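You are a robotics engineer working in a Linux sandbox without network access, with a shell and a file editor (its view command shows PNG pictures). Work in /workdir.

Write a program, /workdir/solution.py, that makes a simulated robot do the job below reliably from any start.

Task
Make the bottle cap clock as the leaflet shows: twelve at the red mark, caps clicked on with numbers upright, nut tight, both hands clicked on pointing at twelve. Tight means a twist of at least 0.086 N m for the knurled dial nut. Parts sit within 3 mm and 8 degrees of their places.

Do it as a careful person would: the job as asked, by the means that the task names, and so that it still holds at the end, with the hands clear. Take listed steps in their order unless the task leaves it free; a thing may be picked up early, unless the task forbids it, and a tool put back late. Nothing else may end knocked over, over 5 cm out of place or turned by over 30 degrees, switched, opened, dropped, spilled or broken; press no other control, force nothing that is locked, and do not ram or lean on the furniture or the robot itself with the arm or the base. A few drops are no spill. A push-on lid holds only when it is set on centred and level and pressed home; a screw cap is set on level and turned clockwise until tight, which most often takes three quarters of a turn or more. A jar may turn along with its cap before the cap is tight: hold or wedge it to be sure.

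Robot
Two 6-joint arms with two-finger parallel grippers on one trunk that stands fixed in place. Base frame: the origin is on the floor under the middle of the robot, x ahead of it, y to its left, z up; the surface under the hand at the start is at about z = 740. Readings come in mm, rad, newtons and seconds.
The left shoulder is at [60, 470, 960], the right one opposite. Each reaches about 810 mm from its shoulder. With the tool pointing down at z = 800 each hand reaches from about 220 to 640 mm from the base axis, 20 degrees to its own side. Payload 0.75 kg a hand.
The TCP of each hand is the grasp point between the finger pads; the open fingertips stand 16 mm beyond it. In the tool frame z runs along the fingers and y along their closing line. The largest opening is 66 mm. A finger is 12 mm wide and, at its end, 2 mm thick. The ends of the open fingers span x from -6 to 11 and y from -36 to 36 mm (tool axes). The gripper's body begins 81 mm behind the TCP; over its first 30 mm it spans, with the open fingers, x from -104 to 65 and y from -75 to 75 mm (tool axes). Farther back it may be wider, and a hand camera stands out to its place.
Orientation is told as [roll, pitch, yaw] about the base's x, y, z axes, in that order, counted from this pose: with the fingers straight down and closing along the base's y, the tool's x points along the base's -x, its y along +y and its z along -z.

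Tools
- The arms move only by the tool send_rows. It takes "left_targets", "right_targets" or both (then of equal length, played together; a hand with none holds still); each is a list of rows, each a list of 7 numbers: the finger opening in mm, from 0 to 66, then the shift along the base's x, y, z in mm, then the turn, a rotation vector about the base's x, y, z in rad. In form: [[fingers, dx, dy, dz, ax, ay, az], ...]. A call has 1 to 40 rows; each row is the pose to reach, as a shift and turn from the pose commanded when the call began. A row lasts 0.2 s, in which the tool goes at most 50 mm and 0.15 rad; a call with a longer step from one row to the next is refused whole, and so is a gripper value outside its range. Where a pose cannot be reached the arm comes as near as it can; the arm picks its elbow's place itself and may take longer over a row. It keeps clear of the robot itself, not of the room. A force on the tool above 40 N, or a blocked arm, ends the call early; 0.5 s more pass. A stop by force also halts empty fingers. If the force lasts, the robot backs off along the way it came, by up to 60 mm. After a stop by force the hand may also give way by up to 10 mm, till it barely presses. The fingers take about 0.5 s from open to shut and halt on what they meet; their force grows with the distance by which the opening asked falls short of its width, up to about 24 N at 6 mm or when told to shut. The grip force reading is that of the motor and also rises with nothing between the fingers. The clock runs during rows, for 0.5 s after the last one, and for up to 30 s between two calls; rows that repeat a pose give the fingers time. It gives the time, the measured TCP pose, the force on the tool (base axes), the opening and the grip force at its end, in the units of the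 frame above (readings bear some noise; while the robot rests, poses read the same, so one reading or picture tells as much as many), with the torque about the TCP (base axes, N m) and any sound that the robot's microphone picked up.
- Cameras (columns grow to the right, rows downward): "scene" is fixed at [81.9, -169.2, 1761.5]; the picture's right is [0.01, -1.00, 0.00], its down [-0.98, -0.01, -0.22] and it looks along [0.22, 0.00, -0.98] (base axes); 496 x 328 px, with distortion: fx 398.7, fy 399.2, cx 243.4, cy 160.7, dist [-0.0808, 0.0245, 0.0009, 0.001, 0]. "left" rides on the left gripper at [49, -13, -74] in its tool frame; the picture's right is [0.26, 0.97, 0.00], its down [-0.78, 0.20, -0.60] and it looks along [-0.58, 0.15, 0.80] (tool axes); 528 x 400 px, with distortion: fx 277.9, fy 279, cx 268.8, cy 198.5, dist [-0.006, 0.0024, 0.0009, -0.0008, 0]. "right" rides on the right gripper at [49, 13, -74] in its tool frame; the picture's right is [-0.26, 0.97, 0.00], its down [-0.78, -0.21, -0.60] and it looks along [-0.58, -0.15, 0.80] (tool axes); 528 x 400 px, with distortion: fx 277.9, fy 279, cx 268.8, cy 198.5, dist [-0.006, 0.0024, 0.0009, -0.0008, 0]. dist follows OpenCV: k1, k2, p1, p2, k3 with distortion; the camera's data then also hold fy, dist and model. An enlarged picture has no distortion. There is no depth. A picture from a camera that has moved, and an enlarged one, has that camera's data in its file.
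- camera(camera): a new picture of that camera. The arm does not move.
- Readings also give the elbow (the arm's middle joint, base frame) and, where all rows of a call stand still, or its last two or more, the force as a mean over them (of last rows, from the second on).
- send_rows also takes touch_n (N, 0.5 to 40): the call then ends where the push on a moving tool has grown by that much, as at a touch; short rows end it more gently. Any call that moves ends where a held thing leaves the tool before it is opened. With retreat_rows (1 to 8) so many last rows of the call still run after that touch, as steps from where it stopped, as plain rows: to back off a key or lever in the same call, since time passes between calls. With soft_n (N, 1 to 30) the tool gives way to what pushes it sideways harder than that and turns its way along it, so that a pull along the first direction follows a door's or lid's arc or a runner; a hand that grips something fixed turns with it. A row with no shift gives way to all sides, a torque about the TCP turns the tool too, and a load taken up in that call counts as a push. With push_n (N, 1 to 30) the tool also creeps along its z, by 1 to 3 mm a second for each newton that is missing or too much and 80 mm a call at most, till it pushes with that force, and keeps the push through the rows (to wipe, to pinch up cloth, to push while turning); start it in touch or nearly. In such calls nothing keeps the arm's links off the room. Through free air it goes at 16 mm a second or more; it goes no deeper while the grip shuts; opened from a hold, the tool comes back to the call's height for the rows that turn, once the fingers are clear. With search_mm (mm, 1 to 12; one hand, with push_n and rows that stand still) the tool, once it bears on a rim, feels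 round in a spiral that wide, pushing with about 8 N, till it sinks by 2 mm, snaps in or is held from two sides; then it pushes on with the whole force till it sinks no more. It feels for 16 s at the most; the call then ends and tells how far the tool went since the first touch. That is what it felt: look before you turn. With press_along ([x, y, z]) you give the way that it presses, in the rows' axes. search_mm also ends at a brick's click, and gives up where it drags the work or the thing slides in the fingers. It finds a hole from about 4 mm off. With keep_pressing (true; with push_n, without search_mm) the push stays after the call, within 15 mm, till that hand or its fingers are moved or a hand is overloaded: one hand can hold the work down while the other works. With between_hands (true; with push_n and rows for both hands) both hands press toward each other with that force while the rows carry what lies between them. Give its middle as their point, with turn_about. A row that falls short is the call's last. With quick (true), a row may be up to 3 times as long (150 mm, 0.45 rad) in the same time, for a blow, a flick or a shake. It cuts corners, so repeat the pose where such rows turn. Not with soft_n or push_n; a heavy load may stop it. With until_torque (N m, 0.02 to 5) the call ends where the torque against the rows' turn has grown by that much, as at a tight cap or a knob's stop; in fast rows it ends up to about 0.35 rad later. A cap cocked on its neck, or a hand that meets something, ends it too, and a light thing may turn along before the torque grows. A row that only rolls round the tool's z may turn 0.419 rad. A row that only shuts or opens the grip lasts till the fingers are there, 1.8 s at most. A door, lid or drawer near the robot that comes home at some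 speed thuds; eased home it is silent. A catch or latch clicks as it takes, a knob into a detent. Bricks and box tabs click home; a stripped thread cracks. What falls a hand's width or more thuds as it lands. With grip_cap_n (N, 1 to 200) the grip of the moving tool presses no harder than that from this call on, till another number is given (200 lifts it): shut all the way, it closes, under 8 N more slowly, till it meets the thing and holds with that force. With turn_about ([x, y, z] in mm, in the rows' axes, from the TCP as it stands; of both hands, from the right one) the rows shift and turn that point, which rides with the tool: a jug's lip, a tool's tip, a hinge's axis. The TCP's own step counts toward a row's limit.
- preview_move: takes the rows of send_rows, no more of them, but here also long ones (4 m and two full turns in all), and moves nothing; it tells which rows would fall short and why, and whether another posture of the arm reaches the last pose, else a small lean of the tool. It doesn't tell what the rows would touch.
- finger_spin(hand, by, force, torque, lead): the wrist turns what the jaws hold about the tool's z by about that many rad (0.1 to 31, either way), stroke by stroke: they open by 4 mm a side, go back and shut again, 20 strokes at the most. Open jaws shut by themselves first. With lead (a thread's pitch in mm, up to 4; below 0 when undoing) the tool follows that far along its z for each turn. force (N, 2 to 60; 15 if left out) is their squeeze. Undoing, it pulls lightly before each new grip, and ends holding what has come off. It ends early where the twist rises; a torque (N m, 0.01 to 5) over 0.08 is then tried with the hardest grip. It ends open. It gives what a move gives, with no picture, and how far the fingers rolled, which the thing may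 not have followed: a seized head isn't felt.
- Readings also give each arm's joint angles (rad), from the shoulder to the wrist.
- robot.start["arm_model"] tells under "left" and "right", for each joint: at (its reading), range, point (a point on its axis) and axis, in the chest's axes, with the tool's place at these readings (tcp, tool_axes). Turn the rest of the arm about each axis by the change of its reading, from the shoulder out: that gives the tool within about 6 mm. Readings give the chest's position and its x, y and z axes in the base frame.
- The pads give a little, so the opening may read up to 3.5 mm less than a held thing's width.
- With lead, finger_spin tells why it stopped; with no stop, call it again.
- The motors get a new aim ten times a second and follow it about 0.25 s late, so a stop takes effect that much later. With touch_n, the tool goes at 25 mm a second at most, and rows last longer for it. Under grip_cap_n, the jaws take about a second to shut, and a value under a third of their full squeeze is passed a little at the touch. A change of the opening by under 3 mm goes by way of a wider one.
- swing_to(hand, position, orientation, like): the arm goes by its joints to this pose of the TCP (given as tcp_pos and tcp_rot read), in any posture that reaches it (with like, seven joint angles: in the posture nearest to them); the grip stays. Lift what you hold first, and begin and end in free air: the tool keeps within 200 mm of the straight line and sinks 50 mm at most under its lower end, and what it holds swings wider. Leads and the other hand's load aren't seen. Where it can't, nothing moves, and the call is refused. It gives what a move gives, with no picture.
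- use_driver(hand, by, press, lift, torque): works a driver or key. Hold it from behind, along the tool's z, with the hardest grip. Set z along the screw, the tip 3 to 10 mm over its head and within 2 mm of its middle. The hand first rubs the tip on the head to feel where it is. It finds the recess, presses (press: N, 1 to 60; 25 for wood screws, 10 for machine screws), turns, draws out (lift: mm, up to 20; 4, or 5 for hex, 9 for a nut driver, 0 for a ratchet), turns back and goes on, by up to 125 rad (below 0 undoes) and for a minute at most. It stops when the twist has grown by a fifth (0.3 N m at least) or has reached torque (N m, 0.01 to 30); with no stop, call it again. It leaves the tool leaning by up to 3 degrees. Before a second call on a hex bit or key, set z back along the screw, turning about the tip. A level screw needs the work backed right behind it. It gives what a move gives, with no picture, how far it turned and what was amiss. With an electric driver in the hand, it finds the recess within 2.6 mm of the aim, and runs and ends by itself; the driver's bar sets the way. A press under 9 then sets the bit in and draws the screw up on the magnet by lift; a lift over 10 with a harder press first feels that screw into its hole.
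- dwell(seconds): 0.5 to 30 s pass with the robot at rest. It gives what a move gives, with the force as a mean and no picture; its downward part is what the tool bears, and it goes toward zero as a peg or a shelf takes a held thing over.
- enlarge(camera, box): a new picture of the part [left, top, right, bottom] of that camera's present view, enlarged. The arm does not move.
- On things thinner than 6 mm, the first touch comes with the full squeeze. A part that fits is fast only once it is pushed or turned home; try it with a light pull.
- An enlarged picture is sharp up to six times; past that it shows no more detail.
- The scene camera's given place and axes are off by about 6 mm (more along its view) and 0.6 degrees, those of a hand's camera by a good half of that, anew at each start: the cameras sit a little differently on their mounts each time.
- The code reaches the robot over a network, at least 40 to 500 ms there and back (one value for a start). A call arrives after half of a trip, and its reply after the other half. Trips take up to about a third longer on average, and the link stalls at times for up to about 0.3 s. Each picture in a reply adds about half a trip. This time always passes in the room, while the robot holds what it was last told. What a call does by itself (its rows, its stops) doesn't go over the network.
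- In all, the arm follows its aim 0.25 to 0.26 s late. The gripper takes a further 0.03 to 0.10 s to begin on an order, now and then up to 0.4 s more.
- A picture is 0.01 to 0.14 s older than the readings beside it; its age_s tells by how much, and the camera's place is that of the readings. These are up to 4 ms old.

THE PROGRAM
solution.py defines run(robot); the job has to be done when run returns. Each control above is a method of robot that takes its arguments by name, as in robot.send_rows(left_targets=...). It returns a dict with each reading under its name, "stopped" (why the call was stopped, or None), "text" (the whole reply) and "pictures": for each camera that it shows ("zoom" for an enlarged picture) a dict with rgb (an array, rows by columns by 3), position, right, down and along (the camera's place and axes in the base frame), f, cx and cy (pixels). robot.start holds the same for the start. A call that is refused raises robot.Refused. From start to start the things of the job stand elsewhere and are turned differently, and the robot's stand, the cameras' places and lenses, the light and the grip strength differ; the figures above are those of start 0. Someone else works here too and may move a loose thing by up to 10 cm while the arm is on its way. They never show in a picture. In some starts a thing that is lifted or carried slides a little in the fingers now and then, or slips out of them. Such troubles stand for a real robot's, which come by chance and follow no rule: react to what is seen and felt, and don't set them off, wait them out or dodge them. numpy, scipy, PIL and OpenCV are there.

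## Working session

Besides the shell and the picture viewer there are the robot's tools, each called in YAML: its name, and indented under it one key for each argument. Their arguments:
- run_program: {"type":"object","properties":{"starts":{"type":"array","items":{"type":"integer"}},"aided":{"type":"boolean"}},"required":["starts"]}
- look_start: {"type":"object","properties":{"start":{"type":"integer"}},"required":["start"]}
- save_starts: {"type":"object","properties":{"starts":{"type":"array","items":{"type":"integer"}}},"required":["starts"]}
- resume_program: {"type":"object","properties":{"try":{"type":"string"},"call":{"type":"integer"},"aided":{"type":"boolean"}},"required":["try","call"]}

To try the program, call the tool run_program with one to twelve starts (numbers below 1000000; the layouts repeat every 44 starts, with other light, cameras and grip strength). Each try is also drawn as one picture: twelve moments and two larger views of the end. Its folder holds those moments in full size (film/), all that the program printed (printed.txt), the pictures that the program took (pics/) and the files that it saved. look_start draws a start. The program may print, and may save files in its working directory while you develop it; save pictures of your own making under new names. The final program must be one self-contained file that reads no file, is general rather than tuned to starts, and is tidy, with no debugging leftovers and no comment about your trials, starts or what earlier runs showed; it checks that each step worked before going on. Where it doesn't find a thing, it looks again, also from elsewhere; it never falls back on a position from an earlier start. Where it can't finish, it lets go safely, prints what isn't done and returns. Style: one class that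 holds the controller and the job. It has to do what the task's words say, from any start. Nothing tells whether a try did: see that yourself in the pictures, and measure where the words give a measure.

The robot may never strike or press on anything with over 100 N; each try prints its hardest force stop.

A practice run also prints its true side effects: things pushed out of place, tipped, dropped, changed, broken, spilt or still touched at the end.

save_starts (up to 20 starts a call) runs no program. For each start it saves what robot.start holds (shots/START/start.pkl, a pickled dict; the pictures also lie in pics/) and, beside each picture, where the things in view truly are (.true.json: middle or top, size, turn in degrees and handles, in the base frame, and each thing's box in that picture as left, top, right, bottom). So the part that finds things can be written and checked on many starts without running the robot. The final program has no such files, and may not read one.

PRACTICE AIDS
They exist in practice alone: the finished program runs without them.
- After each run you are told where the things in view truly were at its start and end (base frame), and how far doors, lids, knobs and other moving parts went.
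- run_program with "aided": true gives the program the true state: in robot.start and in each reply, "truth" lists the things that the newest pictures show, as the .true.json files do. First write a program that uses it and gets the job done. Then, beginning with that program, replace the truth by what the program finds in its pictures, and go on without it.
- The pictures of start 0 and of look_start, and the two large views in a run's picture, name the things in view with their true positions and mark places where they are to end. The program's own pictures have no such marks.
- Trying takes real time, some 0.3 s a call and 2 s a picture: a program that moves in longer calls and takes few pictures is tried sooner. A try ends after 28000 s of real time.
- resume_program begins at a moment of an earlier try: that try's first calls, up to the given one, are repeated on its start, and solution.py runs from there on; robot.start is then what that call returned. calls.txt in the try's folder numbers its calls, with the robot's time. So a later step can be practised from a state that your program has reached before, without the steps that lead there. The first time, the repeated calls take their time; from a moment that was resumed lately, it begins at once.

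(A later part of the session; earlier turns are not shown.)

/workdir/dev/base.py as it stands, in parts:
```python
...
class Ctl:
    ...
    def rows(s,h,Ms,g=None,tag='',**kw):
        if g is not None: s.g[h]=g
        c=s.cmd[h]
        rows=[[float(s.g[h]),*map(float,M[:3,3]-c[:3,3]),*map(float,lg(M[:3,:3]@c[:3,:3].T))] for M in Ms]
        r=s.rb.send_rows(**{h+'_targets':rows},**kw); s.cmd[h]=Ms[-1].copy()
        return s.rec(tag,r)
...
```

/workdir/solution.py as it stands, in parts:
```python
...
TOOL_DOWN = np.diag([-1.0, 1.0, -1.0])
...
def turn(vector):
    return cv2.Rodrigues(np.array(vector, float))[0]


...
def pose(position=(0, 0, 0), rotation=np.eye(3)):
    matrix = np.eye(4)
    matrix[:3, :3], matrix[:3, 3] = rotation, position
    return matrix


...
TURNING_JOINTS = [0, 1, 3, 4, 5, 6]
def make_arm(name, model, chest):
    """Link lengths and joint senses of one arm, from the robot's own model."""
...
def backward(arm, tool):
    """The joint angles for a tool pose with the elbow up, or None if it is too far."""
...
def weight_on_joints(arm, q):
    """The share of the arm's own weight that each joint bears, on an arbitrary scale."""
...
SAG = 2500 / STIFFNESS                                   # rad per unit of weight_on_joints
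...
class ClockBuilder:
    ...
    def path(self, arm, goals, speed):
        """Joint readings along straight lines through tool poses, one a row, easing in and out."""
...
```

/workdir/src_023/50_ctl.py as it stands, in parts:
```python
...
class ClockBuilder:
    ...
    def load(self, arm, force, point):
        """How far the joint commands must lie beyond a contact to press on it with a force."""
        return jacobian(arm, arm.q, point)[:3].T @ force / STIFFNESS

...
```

```bash
cd /workdir; awk '$1+0>=1830 && $1+0<=2130' runs/024_start263/trace.txt | cut -c1-140 | grep -v "survey"; awk '$1+0>=265 && $1+0<=360' runs/024_start238/trace.txt | cut -c1-140 | grep -v "survey"
```

```text
1833s #1251   unsettled [-0.42  0.32  3.22]
1833s #1251   hover [-0.42  0.32 17.72]
1835s #1252    down [-2.14 -1.38  7.79]
1836s #1253    down [-0.34  0.1   8.09]
1841s #1254    felt 0.6 [-2.44 -1.07  0.91]
1843s #1255    down [-1.16  0.81  1.34]
1846s #1259   result [-0.77  0.21  0.94] [ 0.3  -0.71 -0.65] True
1846s #1259 ===== minute hand
1846s #1259 bring [496.36  -5.49] [496.36  -0.49] 8.25 0.5 False
1846s #1259 plan minute hand right 0.5 1.68
1851s #1261   seen 22 [-2.11  0.01  0.44] 0.01
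1855s #1265   seen 0 [-1.53 -0.02  0.1 ] 0.02
1862s #1270   at grip [0.01 0.45 0.21]
1863s #1271   width 0.0
1863s #1271 SETBACK the fingers did not close well on the minute hand
1870s #1275 plan minute hand right 0.5 1.64
1875s #1277 SETBACK the minute hand is not where it was
1886s #1284 found minute hand [ 609.25 -340.39  769.41] 0.14
1886s #1284 plan minute hand right 0.6 28.84
1893s #1286   sides 0.9 None
1893s #1286   seen 22 [-1.34 -0.89  0.91] 0.17
1898s #1290   sides 0.83 0.66
1898s #1290   seen 0 [ 0.6   0.64 -0.77] 0.17
1905s #1296   at grip [ 0.08 -0.4   0.26]
1906s #1297   width 13.7
1914s #1300   dial [-0.12 -0.11 -0.14]
1914s #1301   held 13.7 True [-1.06  0.48  0.72] [  2.98  -0.66 -12.57]
1918s #1305   dial [-0.05 -0.12  0.31]
1918s #1306   held 13.7 True [-0.19 -0.04  0.08] [-0.19 -0.18 -0.29]
1933s #1318   unsettled [ 0.49  1.34 -0.4 ]
1933s #1318   hover [0.49 1.34 8.1 ]
1935s #1319    down [1.76 2.14 6.74]
1936s #1320    down [1.47 0.96 6.91]
1941s #1321    felt 0.6 [2.04 2.14 6.71]
1943s #1322    down [2.57 3.55 6.7 ]
1948s #1323    felt 1.2 [2.18 3.15 6.42]
1949s #1324    down [2.03 2.1  7.27]
1954s #1325    felt 1.8 [2.05 2.56 6.36]
1956s #1326    down [2.82 3.46 6.8 ]
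1959s #1329   dial [ 0.14 -0.05  0.25]
1959s #1330   held 13.7 True [-0.13 -0.01  0.04] [-0.13  0.48 -0.25]
1962s #1333   dial [ 0.05 -0.01  0.15]
1962s #1334   held 13.7 True [-0.08 -0.05  0.05] [ 0.12 -0.07 -0.05]
1976s #1346   unsettled [-0.49  0.96  0.34]
1976s #1346   hover [-0.49  0.96  8.84]
1978s #1347    down [1.3  1.61 6.95]
1980s #1348    down [1.18 1.96 6.96]
1984s #1349    felt 0.6 [1.14 1.49 6.82]
1986s #1350    down [1.6  2.35 6.79]
1991s #1351    felt 1.2 [2.18 2.62 6.77]
1992s #1352    down [1.71 2.09 6.97]
1998s #1353    felt 1.8 [1.43 2.   6.76]
1999s #1354    down [1.56 2.51 6.71]
2002s #1357   dial [-0.03  0.02  0.11]
2002s #1358   held 13.7 True [ 0.16  0.02 -0.07] [-0.07  0.74 -0.11]
2005s #1361   dial [-0.05 -0.11  0.23]
2005s #1362   held 13.7 True [-0.18 -0.02  0.08] [ 0.06 -0.05 -0.06]
2021s #1374   unsettled [ 0.35  0.62 -0.89]
2021s #1374   hover [0.35 0.62 7.61]
2022s #1375    down [1.32 1.78 7.2 ]
2027s #1376    felt 0.6 [1.5  1.99 6.78]
2029s #1377    down [1.33 1.39 6.78]
2034s #1378    felt 1.2 [1.92 2.1  6.63]
2035s #1379    down [1.21 1.57 6.84]
2040s #1380    felt 1.8 [1.94 2.25 6.78]
2042s #1381    down [1.59 2.21 6.88]
2042s #1381 SETBACK the minute hand does not go on
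2051s #1386   held 13.7 True [ 0.09 -0.02 -0.19] [-0.18  0.33 -0.26]
2055s #1389    down [1.74 0.33 3.69]
2057s #1390    down [1.4  0.24 1.65]
2058s #1391    down [1.66 1.18 1.15]
2060s #1392    down [1.43 1.47 2.  ]
2066s #1396 plan minute hand left 0.6 -3.63
2074s #1399   sides 0.85 0.79
2074s #1399   seen 22 [ 4.03  1.65 -1.09] 0.03
2079s #1403   sides 0.74 0.62
2079s #1403   seen 0 [-1.34 -0.3  -0.18] 0.02
2082s #1405   at grip [ 0.22 -0.23  0.52]
2084s #1406   touch [ 1.02 -0.34 -0.13]
2085s #1407   width 14.8
2089s #1410   dial [-0.27  0.42  0.1 ]
2089s #1411   held 14.8 True [ 2.34 -0.3  -0.76] [ 2.49 -1.32  0.13]
2101s #1421   dial [0.05 0.18 0.13]
2101s #1422   held 14.8 True [ 0.11 -0.05 -0.04] [0.37 0.03 0.05]
2116s #1434   unsettled [ 0.26 -0.42  0.61]
2116s #1434   hover [ 0.26 -0.42  9.11]
2117s #1435    down [0.06 0.75 5.  ]
2119s #1436    down [2.04 0.27 2.72]
2120s #1437    down [2.01 0.71 0.88]
2122s #1438    push 5 [1.81 0.68 0.89]
2123s #1439    push 9 [ 1.58  0.79 -0.71]
2126s #1443   result [-1.18  0.05  1.02] [ 0.26 -0.81  0.63] True
279s #155   seen 0 [-0.08 -0.33  0.45] 0.17
296s #167   unsettled [ 0.83 -0.09  1.62]
296s #167   at grip [ 0.91 -0.27  2.81]
297s #168   touch [ 2.3  -1.11 -3.93]
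299s #169   width 43.5
299s #169 SETBACK the fingers did not close well on the cap 12
306s #174 plan cap 12 right 0.3 74.66
311s #176   seen 22 [-1.59  0.39  0.11] 0.16
316s #180   seen 0 [-0.28 -0.26  0.26] 0.16
319s #182   at grip [ 0.42 -0.16  0.64]
321s #183   touch [ 0.26 -1.45 -1.66]
322s #184   width 30.1
326s #187   dial [-0.46 -0.25  0.48]
326s #188   held 30.1 True [ 1.99  0.1  -0.56] [-1.5   7.37 -2.03]
330s #191   dial [-0.14  0.02  0.11]
330s #192   held 30.1 True [ 0.02  0.02 -0.04] [0.07 0.13 0.09]
348s #204   unsettled [-0.01  0.23  0.21]
348s #204   hover [-0.01  0.23  5.71]
350s #205    down [0.6  0.41 5.24]
352s #206    down [1.11 1.73 5.1 ]
352s #206 SETBACK the cap 12 cannot be brought to its place with this grip
360s #211   held 30.1 True [ 0.04  0.04 -0.06] [-0.11  0.11 -0.01]
```

```bash
cd /workdir; python3 - <<'E'
import pickle,glob,numpy as np
np.set_printoptions(precision=1,suppress=True,linewidth=200)
for f in sorted(glob.glob('runs/024*/replies.pkl'))[:12]:
    R=pickle.load(open(f,'rb'))
    for i,(n,kw,r) in enumerate(R):
        if n=='swing_to':
            h=kw['hand']; prev=[x[2] for x in R[:i] if h+'_tcp_pos' in x[2]]
            if i>6 or f.endswith('220/replies.pkl'): print(f[14:17],i+1,h,'before',prev and prev[-1][h+'_tcp_pos'],'asked',np.array(kw['position']),'got',r[h+'_tcp_pos'])
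E
grep -c "felt" runs/024*/trace.txt | tr '\n' ' '; for f in runs/024*/trace.txt runs/021*/trace.txt; do awk '/=====/{n=$4} /hover/{if(n!="cap") h[n]++} /felt/{k[n]++} END{for(x in h) printf "%s h%d f%d; ", x,h[x],k[x]; print ""}' $f; done
```

```text
220 1 left before [] asked [286.1 -21.6 955.2] got [286.2, -20.8, 950.0]
220 3 right before [358.0, -374.5, 1062.8] asked [ 357.2 -374.8 1056.9] got [357.3, -375.0, 1055.7]
221 874 right before [485.1, -75.4, 829.6] asked [480.7 -79.4 813.3] got [479.1, -81.0, 807.3]
257 400 left before [442.1, 3.1, 855.8] asked [438.5   7.5 838.7] got [436.6, 8.4, 832.7]
257 549 right before [433.9, -119.6, 827.7] asked [ 429.4 -122.9  816.1] got [428.9, -124.8, 812.4]
263 212 right before [470.3, -2.9, 821.2] asked [466.1  -7.9 802.9] got [463.7, -9.7, 796.2]
263 325 right before [462.1, -35.2, 829.4] asked [458.  -39.9 812.8] got [455.9, -41.9, 806.0]
runs/024_start220/trace.txt:0 runs/024_start221/trace.txt:2 runs/024_start223/trace.txt:2 runs/024_start226/trace.txt:1 runs/024_start229/trace.txt:1 runs/024_start231/trace.txt:0 runs/024_start233/trace.txt:0 runs/024_start238/trace.txt:1 runs/024_start247/trace.txt:0 runs/024_start252/trace.txt:0 runs/024_start257/trace.txt:2 runs/024_start263/trace.txt:10 nut h1 f0; washer h1 f0; hour h1 f0; minute h1 f0; 
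nut h1 f1; washer h1 f1; hour h1 f0; minute h1 f0; 
nut h1 f0; washer h1 f0; hour h1 f2; minute h1 f0; 
nut h1 f0; washer h1 f1; hour h1 f0; minute h1 f0; 
nut h1 f0; washer h1 f0; hour h1 f0; minute h1 f1; 
nut h1 f0; washer h1 f0; hour h1 f0; minute h1 f0; 
nut h1 f0; washer h1 f0; hour h1 f0; minute h1 f0; 
nut h1 f0; washer h1 f1; hour h1 f0; minute h1 f0; 
nut h1 f0; washer h1 f0; hour h1 f0; minute h1 f0; 
nut h1 f0; washer h1 f0; hour h1 f0; minute h1 f0; 
nut h1 f0; washer h1 f2; hour h1 f0; minute h1 f0; 
nut h1 f0; washer h1 f0; hour h1 f1; minute h4 f9; 

nut h1 f0; washer h1 f0; hour h1 f0; minute h2 f5; 
nut h1 f0; washer h1 f0; hour h1 f0; minute h1 f0; 
nut h1 f0; washer h1 f0; hour h1 f0; minute h1 f0; 
nut h1 f0; washer h1 f1; hour h1 f0; minute h1 f0; 
nut h1 f0; washer h1 f0; hour h1 f0; minute h1 f0; 
nut h1 f2; washer h1 f0; hour h1 f0; minute h2 f6; 
```

```bash
cd /workdir; cat > dev/t25.py <<'E'
# sag of the joints against the command
import sys; sys.path.insert(0,'/workdir')
import pickle,glob
from solution import *
np.set_printoptions(precision=4,suppress=True,linewidth=200)
st=pickle.load(open('shots/0/start.pkl','rb'))
arms={n:make_arm(n,st['arm_model'][n],np.array(st['chest position'])) for n in('left','right')}
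for f in sorted(glob.glob(f'runs/{sys.argv[1]}*/replies.pkl')):
    R=pickle.load(open(f,'rb')); cmd={}; data={'left':[],'right':[]}; lastq={}
    for n,kw,r in R:
        if n=='swing_to': cmd[kw['hand']]=pose(kw['position'],Rotation.from_euler('xyz',kw['orientation']).as_matrix()@TOOL_DOWN)
        elif n=='send_rows':
            h='left' if 'left_targets' in kw else 'right'; rows=kw[h+'_targets']
            if r['stopped']: cmd.pop(h,None)
            if h not in cmd: continue
            row=np.array(rows[-1]); cmd[h]=pose(cmd[h][:3,3]+row[1:4],turn(row[4:])@cmd[h][:3,:3])
            a=arms[h]; q=np.array(r[h+'_joint angles'])[TURNING_JOINTS]*a.signs; qc=backward(a,cmd[h])
            if len(rows)>9 and qc is not None and h in lastq and np.abs(q-qc).max()<.1: data[h].append(np.r_[q-qc,weight_on_joints(a,q),np.sign(q-lastq[h])])
            lastq[h]=q
    for h,d in data.items():
        d=np.array(d); out=[]
        for j in (1,2,3,4):
            A=np.c_[np.ones(len(d)),d[:,6+j]]; c=np.linalg.lstsq(A,d[:,j],rcond=None)[0]; c1=d[:,6+j]@d[:,j]/(d[:,6+j]@d[:,6+j])
            out.append(f'j{j} w{d[:,6+j].mean():.2f} c{c[0]:.4f} s{c[1]/SAG[j]:.2f} only{c1/SAG[j]:.2f} r{np.std(d[:,j]-A@c):.4f}')
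        print(f[14:17],h[0],len(d),' | '.join(out))
E
python3 dev/t25.py 024 | head -14; rm -f trace.txt; grep -n "SAG" src_old1/*.py src_019/*.py | head; grep -n -A8 "def weight_on" src_old1/*.py | head -14
```

```text
220 l 23 j1 w-1.88 c-0.0071 s-1.31 only-0.98 r0.0041 | j2 w-0.85 c0.0092 s-0.19 only-1.22 r0.0042 | j3 w0.01 c0.0005 s-2.10 only-2.01 r0.0022 | j4 w-0.02 c0.0007 s-0.30 only-0.52 r0.0037
220 r 81 j1 w-1.73 c0.0053 s-0.53 only-0.82 r0.0051 | j2 w-0.74 c-0.0040 s-2.07 only-1.56 r0.0051 | j3 w0.01 c-0.0002 s-2.86 only-3.00 r0.0030 | j4 w0.00 c-0.0019 s-0.34 only-0.42 r0.0039
221 l 34 j1 w-1.91 c-0.0026 s-0.95 only-0.83 r0.0069 | j2 w-0.88 c0.0077 s-0.66 only-1.49 r0.0069 | j3 w0.00 c0.0009 s0.27 only0.32 r0.0037 | j4 w-0.04 c-0.0020 s-0.24 only0.61 r0.0057
221 r 101 j1 w-1.99 c0.0016 s-0.82 only-0.90 r0.0064 | j2 w-0.82 c0.0030 s-0.73 only-1.08 r0.0055 | j3 w-0.01 c-0.0000 s-1.19 only-1.16 r0.0024 | j4 w-0.01 c0.0000 s-1.41 only-1.41 r0.0043
223 l 47 j1 w-1.86 c-0.0030 s-1.12 only-0.98 r0.0054 | j2 w-0.86 c-0.0081 s-2.09 only-1.19 r0.0060 | j3 w0.00 c-0.0001 s-1.74 only-1.75 r0.0026 | j4 w-0.04 c0.0001 s-1.30 only-1.35 r0.0041
223 r 93 j1 w-2.02 c-0.0011 s-0.86 only-0.81 r0.0065 | j2 w-0.86 c-0.0164 s-2.83 only-1.02 r0.0056 | j3 w-0.01 c-0.0012 s-2.26 only-1.79 r0.0025 | j4 w-0.03 c0.0004 s-1.33 only-1.54 r0.0043
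226 l 42 j1 w-1.86 c-0.0020 s-1.08 only-0.99 r0.0045 | j2 w-0.86 c0.0113 s0.44 only-0.82 r0.0052 | j3 w-0.00 c-0.0003 s-1.51 only-1.45 r0.0029 | j4 w-0.03 c0.0003 s-2.56 only-2.69 r0.0049
226 r 79 j1 w-1.92 c0.0037 s-0.69 only-0.86 r0.0067 | j2 w-0.83 c0.0019 s-0.58 only-0.80 r0.0045 | j3 w0.00 c-0.0015 s-3.58 only-3.59 r0.0026 | j4 w-0.02 c0.0007 s-1.60 only-1.97 r0.0046
229 l 45 j1 w-1.82 c-0.0058 s-1.09 only-0.81 r0.0045 | j2 w-0.84 c0.0039 s-1.02 only-1.47 r0.0044 | j3 w0.01 c0.0022 s-2.14 only-1.02 r0.0035 | j4 w-0.01 c0.0024 s-0.30 only-1.01 r0.0038
229 r 73 j1 w-1.97 c0.0034 s-0.44 only-0.59 r0.0075 | j2 w-0.85 c-0.0053 s-2.61 only-2.02 r0.0077 | j3 w0.00 c-0.0009 s-2.34 only-2.52 r0.0025 | j4 w-0.01 c-0.0033 s-1.15 only0.35 r0.0071
231 l 26 j1 w-1.84 c-0.0077 s-1.28 only-0.92 r0.0032 | j2 w-0.85 c0.0062 s-0.61 only-1.31 r0.0036 | j3 w-0.01 c-0.0018 s-2.44 only-1.82 r0.0030 | j4 w-0.01 c0.0003 s-0.73 only-0.83 r0.0029
231 r 67 j1 w-1.73 c-0.0010 s-0.93 only-0.87 r0.0059 | j2 w-0.75 c0.0031 s-0.75 only-1.14 r0.0048 | j3 w0.01 c0.0007 s-2.96 only-2.40 r0.0029 | j4 w-0.00 c0.0017 s-0.94 only-1.05 r0.0033
233 l 46 j1 w-1.85 c-0.0042 s-1.20 only-1.00 r0.0032 | j2 w-0.86 c0.0138 s0.48 only-1.06 r0.0038 | j3 w-0.00 c-0.0009 s-2.82 only-2.59 r0.0027 | j4 w-0.03 c0.0007 s-1.32 only-1.64 r0.0032
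233 r 82 j1 w-1.94 c-0.0021 s-0.81 only-0.72 r0.0065 | j2 w-0.85 c-0.0065 s-2.39 only-1.66 r0.0045 | j3 w0.02 c0.0006 s-1.78 only-1.21 r0.0029 | j4 w-0.02 c-0.0034 s-1.75 only0.23 r0.0044
src_old1/50_ctl.py:5:SAG = 2500 / STIFFNESS                                   # rad per unit of weight_on_joints
src_old1/50_ctl.py:101:        return q + arm.bias - SAG * weight_on_joints(arm, q)
src_019/50_ctl.py:5:SAG = 2500 / STIFFNESS                                   # rad per unit of weight_on_joints
src_019/50_ctl.py:115:        return q + arm.bias - SAG * weight_on_joints(arm, q)
src_old1/10_geom.py:144:def weight_on_joints(arm, q):
src_old1/10_geom.py-145-    """The share of the arm's own weight that each joint bears, on an arbitrary scale."""
src_old1/10_geom.py-146-    tool, axes, pivots = forward(arm, q)
src_old1/10_geom.py-147-    ends = np.array([pivots[1], pivots[2], pivots[4], tool[:3, 3]])
src_old1/10_geom.py-148-    levers = (ends[1:, None] + ends[:-1, None]) / 2 - pivots
src_old1/10_geom.py-149-    moments = axes[:, 0] * levers[..., 1] - axes[:, 1] * levers[..., 0]
src_old1/10_geom.py-150-    return (moments * (np.arange(6) < np.array([[2], [4], [6]]))).sum(0) / 500
src_old1/10_geom.py-151-
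src_old1/10_geom.py-152-
```

```bash
cd /workdir && cp -r src src_024 && wc -l src/*.py && cat src/10_geom.py && cat src/50_ctl.py
```

```text
   154 src/10_geom.py
   307 src/20_vision.py
   231 src/30_parts.py
    58 src/40_fingers.py
   351 src/50_ctl.py
   655 src/60_job.py
   191 src/70_steps.py
  1947 total
"""Assembles the bottle cap clock with two soft arms, guided by the hand cameras.

Lengths are in mm and angles in rad. A pose is a 4x4 matrix. The x axis of the
dial points at twelve, that of a cap to the top of its number and that of a
clock hand to its point; a part's origin is the middle of its top face.
"""
from contextlib import suppress
from itertools import product
from types import SimpleNamespace

import cv2
import numpy as np
from scipy import ndimage
from scipy.spatial.transform import Rotation

cv2.setNumThreads(1)

UP = np.array([0.0, 0.0, 1.0])
TOOL_DOWN = np.diag([-1.0, 1.0, -1.0])


# ---------------------------------------------------------------- geometry

def turn(vector):
    return cv2.Rodrigues(np.array(vector, float))[0]


def turn_vector(rotation):
    return Rotation.from_matrix(rotation).as_rotvec()


def about_z(angle):
    c, s = np.cos(angle), np.sin(angle)
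    return np.array([[c, -s, 0], [s, c, 0], [0, 0, 1]])


def about_y(angle):
    c, s = np.cos(angle), np.sin(angle)
    return np.array([[c, 0, s], [0, 1, 0], [-s, 0, c]])


def pose(position=(0, 0, 0), rotation=np.eye(3)):
    matrix = np.eye(4)
    matrix[:3, :3], matrix[:3, 3] = rotation, position
    return matrix


def nudge(six):
    """The pose made of a shift and a rotation vector."""
    return pose(six[:3], turn(six[3:6]))


def invert(matrix):
    return pose(-matrix[:3, :3].T @ matrix[:3, 3], matrix[:3, :3].T)


def apply(matrix, points):
    return np.asarray(points, float) @ matrix[:3, :3].T + matrix[:3, 3]


def raised(matrix, height):
    return pose(UP * height) @ matrix


def yaw_of(matrix):
    return np.arctan2(matrix[1, 0] - matrix[0, 1], matrix[0, 0] + matrix[1, 1])


def lean_of(matrix):
    return np.arccos(np.clip(matrix[2, 2], -1, 1))


def wrap(angle):
    return (angle + np.pi) % (2 * np.pi) - np.pi


def size(vector):
    return float(np.linalg.norm(vector))


def tool_pose(place, heading, lean, point):
    """The tool pose that has its `point` at `place`, the fingers leaning toward `heading`."""
    rotation = about_z(heading) @ about_y(-lean) @ TOOL_DOWN
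    return pose(np.asarray(place, float) - rotation @ point, rotation)


def slopes(function, x, step):
    """A function's value and its derivatives by forward differences."""
    value = function(x)
    steps = np.eye(len(x)) * step
    return value, np.stack([(function(x + s) - value) / s.sum() for s in steps], 1)


# -------------------------------------------------------------- kinematics

TURNING_JOINTS = [0, 1, 3, 4, 5, 6]


def make_arm(name, model, chest):
    """Link lengths and joint senses of one arm, from the robot's own model."""
    at, points, axes, limits = (np.array(model[key])[TURNING_JOINTS]
                                for key in ("at", "point", "axis", "range"))
    upper, fore, hand = points[2] - points[1], points[4] - points[2], model["tcp"] - points[4]
    signs = np.sign([axes[0, 2], 1, 1, axes[3] @ fore, 1, axes[5] @ hand])
    return SimpleNamespace(
        name=name, side=np.sign(points[1, 1]), shoulder=points[1] + chest, signs=signs,
        upper=size(upper), fore=size(fore), hand=size(hand),
        crook=np.arctan2(upper @ np.cross(axes[1], UP), upper[2]) - at[1],
        limits=np.sort(limits * signs[:, None], axis=1))


def forward(arm, q):
    """The tool's pose, and each joint's axis and a point on it."""
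    base = about_z(q[0])
    fore = base @ about_y(q[1] + q[2])
    rolled = fore @ about_z(q[3])
    tool = rolled @ about_y(q[4]) @ about_z(q[5])
    elbow = arm.shoulder + base @ about_y(q[1] + arm.crook)[:, 2] * arm.upper
    wrist = elbow + fore[:, 2] * arm.fore
    axes = np.array([UP, base[:, 1], base[:, 1], fore[:, 2], rolled[:, 1], tool[:, 2]])
    pivots = np.array([arm.shoulder, arm.shoulder, elbow, wrist, wrist, wrist])
    return pose(wrist + tool[:, 2] * arm.hand, tool), axes, pivots


def backward(arm, tool):
    """The joint angles for a tool pose with the elbow up, or None if it is too far."""
    wrist = tool[:3, 3] - tool[:3, 2] * arm.hand - arm.shoulder
    bend = (wrist @ wrist - arm.upper ** 2 - arm.fore ** 2) / (2 * arm.upper * arm.fore)
    if abs(bend) >= 1:
        return None
    bend = np.arccos(bend)
    base = np.arctan2(wrist[1], wrist[0])
    upper = (np.arctan2(size(wrist[:2]), wrist[2])
             - np.arctan2(arm.fore * np.sin(bend), arm.upper + arm.fore * np.cos(bend)))
    w = (about_z(base) @ about_y(upper + bend)).T @ tool[:3, :3]
    return np.array([base, upper - arm.crook, bend + arm.crook, np.arctan2(w[1, 2], w[0, 2]),
                     np.arccos(np.clip(w[2, 2], -1, 1)), np.arctan2(w[2, 1], -w[2, 0])])


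def jacobian(arm, q, point=(0, 0, 0)):
    """How a point of the tool shifts and the tool turns with each joint."""
    tool, axes, pivots = forward(arm, q)
    return np.vstack([np.cross(axes, apply(tool, point) - pivots).T, axes.T])


def weight_on_joints(arm, q):
    """The share of the arm's own weight that each joint bears, on an arbitrary scale."""
    tool, axes, pivots = forward(arm, q)
    ends = np.array([pivots[1], pivots[2], pivots[4], tool[:3, 3]])
    levers = (ends[1:, None] + ends[:-1, None]) / 2 - pivots
    moments = axes[:, 0] * levers[..., 1] - axes[:, 1] * levers[..., 0]
    return (moments * (np.arange(6) < np.array([[2], [4], [6]]))).sum(0) / 500


# ------------------------------------------------------- controller and job

FIRST_LOOK = (440, -50, 775)                             # where the dial's face is looked for first
STIFFNESS = np.array([240, 240, 240, 70, 80, 40]) * 1e3  # N mm per rad
SAG = 2500 / STIFFNESS                                   # rad per unit of weight_on_joints
DEAD_BAND = np.array([5, 10, 6, 3.5, 3, 4.5]) * 1e-3     # friction, as an angle of the command
ROW_SHIFT, ROW_TURN = 45.0, 0.14
CLEAR = 40                                               # height over the face for moving about
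VIEW_POINT = np.array([-14.0, 0, 105])                   # well in sight, in the tool's frame

EASY_REACH, UPRIGHT_REACH = 645, 570                     # from a shoulder, leaning a little or not at all
DIAL_LEEWAY = 85                                         # how far the dial may be drawn from its place
STAND_GAP = 125                                          # from its middle to what its feet must not meet
MAT, POST_TOP = -26, -12.5                               # the mat and a waiting part's top, from the face
MEETING = (400, 0, 960)                                  # where one hand passes a cap to the other
PRESS_OPENING = 9                                        # fingertips this far apart clear the pin
NUT_POINT = np.array([3, 0, TOUCH_Z])                    # the nut's axis between the fingertips
STROKE = 2.6                                             # the wrist rolls this far to either side
TIGHT, NUT_TWIST = 0.086, 0.125                          # N m: what is asked for, and what is aimed at
NUT_RISE = 0.24                                          # N m more for each rad past its seat
LEANS = (0, 0.15, -0.15, 0.3, -0.3, 0.4, 0.5, 0.6, 0.7, 0.8)
PLAYS = (9, 4.5)                                         # the fingers open so much wider than a part
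TIME_LIMIT = 4500                                        # s, after which no further step is begun
LIKENESS = {"cap": 0.6, "washer": 0.58, "nut": 0.58, "hand": 0.45}  # a match worth a closer look

# The estimate holds 18 errors an arm (joint zeros, sag under weight, camera mount) and the dial.
ARM_ERRORS = np.array([0.035] * 6 + [0.001, 0.01, 0.02, 0.02, 0.02, 0.001] + [4] * 3 + [0.006] * 3)
DIAL, DIAL_PLACE = slice(36, 40), [36, 37, 39]


class Setback(Exception):
    """A step did not work out; it may be tried again after a new look."""


class ClockBuilder:
    def __init__(self, robot):
        self.robot = robot
        start = robot.start
        self.arms = [make_arm(name, start["arm_model"][name], np.array(start["chest position"]))
                     for name in ("left", "right")]
        self.estimate = np.r_[np.zeros(36), FIRST_LOOK, 0]
        self.covariance = np.diag(np.r_[ARM_ERRORS, ARM_ERRORS, 100, 100, 3, 1] ** 2)
        self.parts = make_parts()
        self.pin = new_part("dial's pin", "pin", 1.7, 6, 5, 21.5 * UP, (0, 0, 0))
        self.in_work, self.surveys = self.parts[0], 0
        self.dial_known, self.drawn, self.nearest_x = False, np.zeros(2), None
        self.take_readings(start)
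        for index, arm in enumerate(self.arms):
            arm.errors = slice(18 * index, 18 * index + 18)
            arm.lens = make_view(start["pictures"][arm.name])
            arm.command = forward(arm, arm.q)[0]
            arm.nominal_mount = invert(arm.command) @ arm.lens.pose
            arm.bias, arm.band = np.zeros(6), DEAD_BAND.copy()
            arm.opening, arm.in_step, arm.parked, arm.calibrated, arm.sights = 66.0, False, False, False, []
            arm.part = arm.held = arm.taken_from = None

    # ---- readings and the arms' true poses

    def take_readings(self, reply):
        """Sharpens the noisy joint angles with the tool's pose, and listens for a part's click."""
        self.reply = reply
        for line in reply.get("text", "").splitlines():
            if line.startswith("heard") and ("snap" in line or "pop" in line):
                self.in_work.clicked = line.rfind("snap") > line.rfind("pop")
        for arm in self.arms:
            q = np.array(reply[f"{arm.name}_joint angles"])[TURNING_JOINTS] * arm.signs
            tool = forward(arm, q)[0]
            rotation = Rotation.from_euler("xyz", reply[f"{arm.name}_tcp_rot"]).as_matrix() @ TOOL_DOWN
            weights = np.array([10] * 3 + [1500] * 3)
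            error = np.r_[reply[f"{arm.name}_tcp_pos"] - tool[:3, 3], turn_vector(rotation @ tool[:3, :3].T)]
            slope = jacobian(arm, q) * weights[:, None]
            arm.q = q + np.linalg.solve(slope.T @ slope + 1e6 * np.eye(6), slope.T @ (error * weights))
            arm.width = reply[f"{arm.name}_gripper_width"]
        return reply

    def joint_errors(self, arm, q, estimate=None):
        errors = (self.estimate if estimate is None else estimate)[arm.errors]
        return errors[:6] + errors[6:12] * weight_on_joints(arm, q)

    def tool(self, arm, q=None, estimate=None):
        """Where the tool truly is at these joint readings."""
        q = arm.q if q is None else q
        return forward(arm, q + self.joint_errors(arm, q, estimate))[0]

    def mount(self, arm, estimate=None):
        """The camera's pose in the tool's frame."""
        return arm.nominal_mount @ nudge((self.estimate if estimate is None else estimate)[arm.errors][12:])

    def dial(self, estimate=None):
        x, y, z, yaw = (self.estimate if estimate is None else estimate)[DIAL]
        return pose([x, y, z], about_z(yaw))

    def joints_for(self, arm, tool):
        """The joint readings at which the tool truly has this pose, or None."""
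        q = backward(arm, tool)
        return None if q is None else q - self.joint_errors(arm, q)

    def strain(self, arm, tool):
        """How near a pose is to the arm's limits: 0 is at ease, from 1 on it is not to be used."""
        q = self.joints_for(arm, tool)
        if q is None:
            return np.inf
        return max(0, (q[1] - 0.95) / 0.17, (0.9 - q[2]) / 0.35, (q[2] - 2.3) / 0.3, (0.55 - q[4]) / 0.3,
                   (q[4] - 1.8) / 0.3, (abs(q[3]) - 0.8) / 0.6, (abs(q[5]) - 2.2) / 0.6)

    def learn(self, misfit, noise):
        """Corrects the estimate so that `misfit`, a function of it, comes to zero."""
        x = self.estimate
        for _ in range(3):
            error, slope = slopes(misfit, x, 1e-5)
            gain = self.covariance @ slope.T @ np.linalg.inv(slope @ self.covariance @ slope.T + noise)
            x = self.estimate - gain @ (error + slope @ (self.estimate - x))
        self.estimate = x
        self.covariance = self.covariance - gain @ slope @ self.covariance

    # ---- moving

    def aim(self, arm, q):
        """The joint command that holds the arm at these readings against its weight."""
        return q + arm.bias - SAG * weight_on_joints(arm, q)

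    def load(self, arm, force, point):
        """How far the joint commands must lie beyond a contact to press on it with a force."""
        return jacobian(arm, arm.q, point)[:3].T @ force / STIFFNESS

    def send(self, arm, commands, opening=None, **options):
        """Plays joint commands, one a row; steps that are too long are split."""
        if opening is not None:
            arm.opening = float(np.clip(opening, 0, 66))
        poses, last = [], arm.command
        for q in commands:
            goal = forward(arm, np.clip(q, arm.limits[:, 0] + 0.005, arm.limits[:, 1] - 0.005))[0]
            step = np.r_[goal[:3, 3] - last[:3, 3], turn_vector(goal[:3, :3] @ last[:3, :3].T)]
            count = int(max(size(step[:3]) / ROW_SHIFT, size(step[3:]) / ROW_TURN)) + 1
            poses += [pose(last[:3, 3] + step[:3] * k / count, turn(step[3:] * k / count) @ last[:3, :3])
                      for k in range(1, count + 1)]
            last = goal
        for first in range(0, len(poses), 40):
            batch = poses[first:first + 40]
            rows = [[arm.opening, *(goal[:3, 3] - arm.command[:3, 3]).tolist(),
                     *turn_vector(goal[:3, :3] @ arm.command[:3, :3].T).tolist()] for goal in batch]
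            reply = self.take_readings(self.robot.send_rows(**{f"{arm.name}_targets": rows}, **options))
            arm.command = batch[-1]
            if reply["stopped"] or "out of reach" in reply["text"]:
                self.lose_step(arm)
                raise Setback(reply["stopped"] or f"the {arm.name} arm fell short")
            if arm.part and not self.holds(arm):
                raise Setback(f"the {arm.part.name} is no longer between the fingers")

    def holds(self, arm):
        return arm.part is not None and arm.width > width_at(arm.part, invert(arm.held)) / 2

    def lose_step(self, arm):
        """Notes that the robot has changed the arm's command by itself."""
        arm.command, arm.in_step = forward(arm, self.aim(arm, arm.q))[0], False

    def get_in_step(self, arm):
        """Gives the arm an absolute command, so that the shifts of later rows are exact. In free air."""
        arm.bias[:] = 0
        tool = forward(arm, self.aim(arm, arm.q))[0]
        like = np.zeros(7)
        like[TURNING_JOINTS] = arm.q * arm.signs
        angles = Rotation.from_matrix(tool[:3, :3] @ TOOL_DOWN).as_euler("xyz")
        with suppress(self.robot.Refused):
            self.take_readings(self.robot.swing_to(hand=arm.name, position=tool[:3, 3].tolist(),
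                                                   orientation=angles.tolist(), like=like.tolist()))
            arm.command, arm.in_step = tool, True

    def path(self, arm, goals, speed):
        """Joint readings along straight lines through tool poses, one a row, easing in and out."""
        path = [arm.q]
        for goal in goals:
            first, last = path[-1], self.joints_for(arm, goal)
            if last is None:
                raise Setback(f"the {arm.name} arm cannot reach {goal[:3, 3].round()}")
            start = self.tool(arm, first)[:3, 3]
            count = int(max(size(goal[:3, 3] - start) / (0.2 * speed), np.abs(last - first).max() / 0.1)) + 2
            for share in np.arange(1, count + 1) / count:
                share -= 0.5 * np.sin(2 * np.pi * share) / (2 * np.pi)
                q = first + (last - first) * share
                on_line = self.joints_for(arm, pose(start + (goal[:3, 3] - start) * share, self.tool(arm, q)[:3, :3]))
                path.append(q if on_line is None or np.abs(on_line - q).max() > 0.5 else on_line)
        return np.array(path[1:])

    def follow(self, arm, path, opening=None, free=True):
        """Follows joint readings, leading each joint by its friction; in free air it learns from the miss."""
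        start = arm.q
        steps = np.diff(np.vstack([start, path]), axis=0)
        lead = np.clip(steps * len(path) / 0.0015, -1, 1)
        commands = [self.aim(arm, q) + way * arm.band for q, way in zip(path, lead)]
        self.send(arm, commands + [commands[-1], self.aim(arm, path[-1])], opening)
        if free:
            miss, travel = path[-1] - arm.q, np.abs(path[-1] - start)
            stuck = np.abs(arm.q - start) < 0.0007
            miss = np.clip(miss + stuck * lead[-1] * 0.0015, -0.012, 0.012) * (travel > 0.0012)
            arm.bias += miss * np.where(travel > 0.03, 0.5, 0.3)
            arm.band = np.clip(arm.band + 0.15 * miss * lead[-1], 0.3 * DEAD_BAND, 2.2 * DEAD_BAND)

    def glide(self, arm, *goals, speed=150, opening=None, free=True):
        self.follow(arm, self.path(arm, goals, speed), opening, free)

    def lifted(self, tool):
        """A tool pose raised, if need be, so that the fingertips pass over the clock."""
        return raised(tool, max(0, self.dial()[2, 3] + CLEAR - apply(tool, TIP)[2]))

    def travel(self, arm, goal, opening=None):
        """Goes up, across and down to a tool pose, after the other arm has made room."""
        for other in self.arms:
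            if other is not arm and not other.parked:
                self.park(other)
        self.rise(arm)
        arm.parked = False
        over = self.lifted(goal)
        self.glide(arm, *([over, goal] if over[2, 3] > goal[2, 3] + 1 else [goal]), opening=opening)

    def rise(self, arm):
        tool = self.tool(arm)
        if self.lifted(tool)[2, 3] > tool[2, 3] + 4:
            self.glide(arm, self.lifted(tool), speed=80, free=False)
        if not arm.in_step:
            self.get_in_step(arm)

    def park(self, arm):
        self.rise(arm)
        self.glide(arm, tool_pose([340, 400 * arm.side, 920], 0, 0, TIP))
        arm.parked = True

    def settle(self, arm, goal, point, across, upward, axes=np.eye(3)):
        """Brings a point of the tool within `across` and `upward` of where a tool pose has it, as far as may be.

        The shoulder and elbow move in coarse jerks, so the wrist alone does the last millimetres.
        """
        into_axes = np.kron(np.eye(2), axes.T)
        for _ in range(12):
            twist = turn_vector(goal[:3, :3] @ self.tool(arm)[:3, :3].T)
            error = into_axes @ np.r_[-self.gap(arm, goal, point), twist]
            coarse = abs(error[2]) > upward or size(error[:2]) > 3 or size(error[3:5]) > 0.025
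            if not coarse and size(error[:2]) < across and abs(error[5]) < 0.02:
                return
            weights = np.array([1, 1, 1 if coarse else 0.1, 60, 60, 60])
            moving = np.array([coarse] * 3 + [True] * 3)
            for _ in range(2):
                slope = into_axes @ jacobian(arm, arm.q, point) * weights[:, None] * moving
                step = np.linalg.solve(slope.T @ slope + 400 * np.eye(6), slope.T @ (error * weights))
                moving &= np.abs(step) > [0.002, 0.001, 0.003, 0.0005, 0.0005, 0.008]
            self.follow(arm, np.array([arm.q + step * moving]))
        debug('  unsettled', self.gap(arm, goal, point))

    def gap(self, arm, goal, point):
        """How far a point of the tool is from where a tool pose has it."""
        return apply(self.tool(arm), point) - apply(goal, point)

    def set_fingers(self, arm, opening, down=0):
        """Opens or shuts the fingers, bearing down with a force meanwhile."""
        rows = 3 + int(abs(opening - arm.width) / 45)
        self.send(arm, [self.aim(arm, arm.q) + self.load(arm, -down * UP, TIP)] * rows, opening)

    # ---- looking

    def look(self, arm, points=None, margin=0):
        """A picture of the hand's camera, enlarged to some points and a margin if they are given."""
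        if points is None:
            picture = self.robot.camera(camera=arm.name)["pictures"][arm.name]
        else:
            points = apply(invert(self.tool(arm) @ self.mount(arm)), points)
            pixels, shape = project(arm.lens, points), arm.lens.shape
            span = np.ptp(pixels, axis=0) + 2 * margin * arm.lens.focal / max(points[:, 2].min(), 20)
            half = np.clip((span / shape).max(), 1 / 6, 1) * shape / 2
            middle = np.clip((pixels.min(0) + pixels.max(0)) / 2, half, shape - half)
            box = np.round(np.r_[middle - half, middle + half]).astype(int).tolist()
            picture = self.robot.enlarge(camera=arm.name, box=box)["pictures"]["zoom"]
        view = make_view(picture)
        q = backward(arm, view.pose @ invert(arm.nominal_mount))
        if q is not None and np.abs(q - arm.q).max() < 0.05:
            arm.q = q
        view.q = arm.q
        hide_fingers(view, self.mount(arm), arm.width)
        return view

    def camera(self, arm, view, estimate=None):
        """Where the hand's camera truly was for a picture."""
        return self.tool(arm, view.q, estimate) @ self.mount(arm, estimate)

    def learn_from_fingers(self, arm):
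        """Finds where the camera sits on the hand from its own fingertips. Over the bright dial."""
        view = self.look(arm, apply(self.tool(arm), [TIP]), arm.width / 2 + 6)
        view.hidden *= 0
        edge = finger_edge(arm.width)
        fit = fit_outline(view, invert(self.mount(arm)), lambda eye: [edge], [3, 3, 3, 1e-3, 1e-3, 1e-3],
                          (30, 16, 8, 4, 2, 2), TIP)
        if fit.share < 0.6:
            return False
        seen = apply(fit.frame, TIP)
        self.learn(lambda estimate: apply(self.mount(arm, estimate), seen) - TIP, np.eye(3) * 0.25 ** 2)
        return True

    def dial_misfit(self, arm, view, frame, estimate=None):
        """How far the dial of the estimate lies from a frame fitted in a picture, near the fingertips."""
        pivot = apply(invert(frame) @ invert(self.mount(arm)), TIP)
        gap = invert(frame) @ invert(self.camera(arm, view, estimate)) @ self.dial(estimate)
        return np.r_[apply(gap, pivot) - pivot, turn_vector(gap[:3, :3])]

    def see_dial(self, arm):
        """Fits the dial in a new picture and learns from it. Gives its pose as seen from here, or None."""
        view = self.look(arm)
        if arm.part:
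            hide(view, apply(invert(self.mount(arm)) @ arm.held, 1.1 * hull_of(arm.part)))
        bare = [part.hour for part in self.parts if part.hour and not part.done]
        expected = invert(self.camera(arm, view)) @ self.dial()
        pivot = apply(invert(self.dial()) @ self.tool(arm), TIP)
        spread, least = ([4, 4, 0.5, 0.004, 0.004, 0.03], 30) if arm.calibrated else ([5, 5, 5, 0.03, 0.03, 0.03], 100)
        fit = self.dial_known and fit_outline(view, expected, dial_outline(bare), spread, (10, 8, 6, 4, 3, 2, 2), pivot)
        if not (fit and is_dial(fit, least)):
            if fit: debug('dial?', fit.counts, view=view, arm=arm, fit=fit)
            under = invert(self.camera(arm, view)) @ pose([*apply(self.tool(arm), VIEW_POINT)[:2], self.dial()[2, 3]])
            tilts = [(0, 0)] if arm.calibrated else product((0, 0.06, -0.06, 0.12, -0.12), (0, 0.08, -0.08))
            fit = seek_dial(view, [nudge([0, 0, 0, *tilt, 0]) @ under for tilt in tilts], bare)
            if fit is None or fit.hits < least:
                debug('no dial', view=view, arm=arm)
                return None

        def misfit(estimate):
            return self.dial_misfit(arm, view, fit.frame, estimate)

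        if arm.calibrated:
            self.covariance[DIAL_PLACE, DIAL_PLACE] += 0.7 ** 2, 0.7 ** 2, 0.004 ** 2
        noise = np.diag(np.array([0.4] * 3 + [0.002] * 3) ** 2) * max(1, 250 / fit.hits)
        error, slope = slopes(misfit, self.estimate, 1e-5)
        surprise = error @ np.linalg.solve(slope @ self.covariance @ slope.T + noise, error)
        if surprise > 25 or self.covariance[DIAL, DIAL][0, 0] > 50 ** 2:
            debug('dial moved', (self.camera(arm, view) @ fit.frame)[:3, 3] - self.dial()[:3, 3], np.degrees(yaw_of(self.camera(arm, view) @ fit.frame)), fit.counts)
            self.shift_dial(self.camera(arm, view) @ fit.frame)
        self.learn(misfit, noise)
        self.dial_known = True
        if not arm.calibrated:
            arm.sights.append((view, fit.frame))
        return self.camera(arm, view) @ fit.frame

    def shift_dial(self, where):
        """Takes a new pose of the dial into the estimate, together with the loose parts that lie on it."""
        before = self.dial()
        riding = [part for part in self.parts if part.pose is not None and self.is_on_dial(part.pose)]
        self.estimate[DIAL_PLACE] = *where[:2, 3], yaw_of(where)
        self.covariance[DIAL_PLACE, DIAL_PLACE] += 100 ** 2, 100 ** 2, 1
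        for part in riding:
            part.pose = self.dial() @ invert(before) @ part.pose

    def is_on_dial(self, where):
        offset = where[:3, 3] - self.dial()[:3, 3]
        return size(offset[:2]) < DIAL_RADIUS and offset[2] > -5
```

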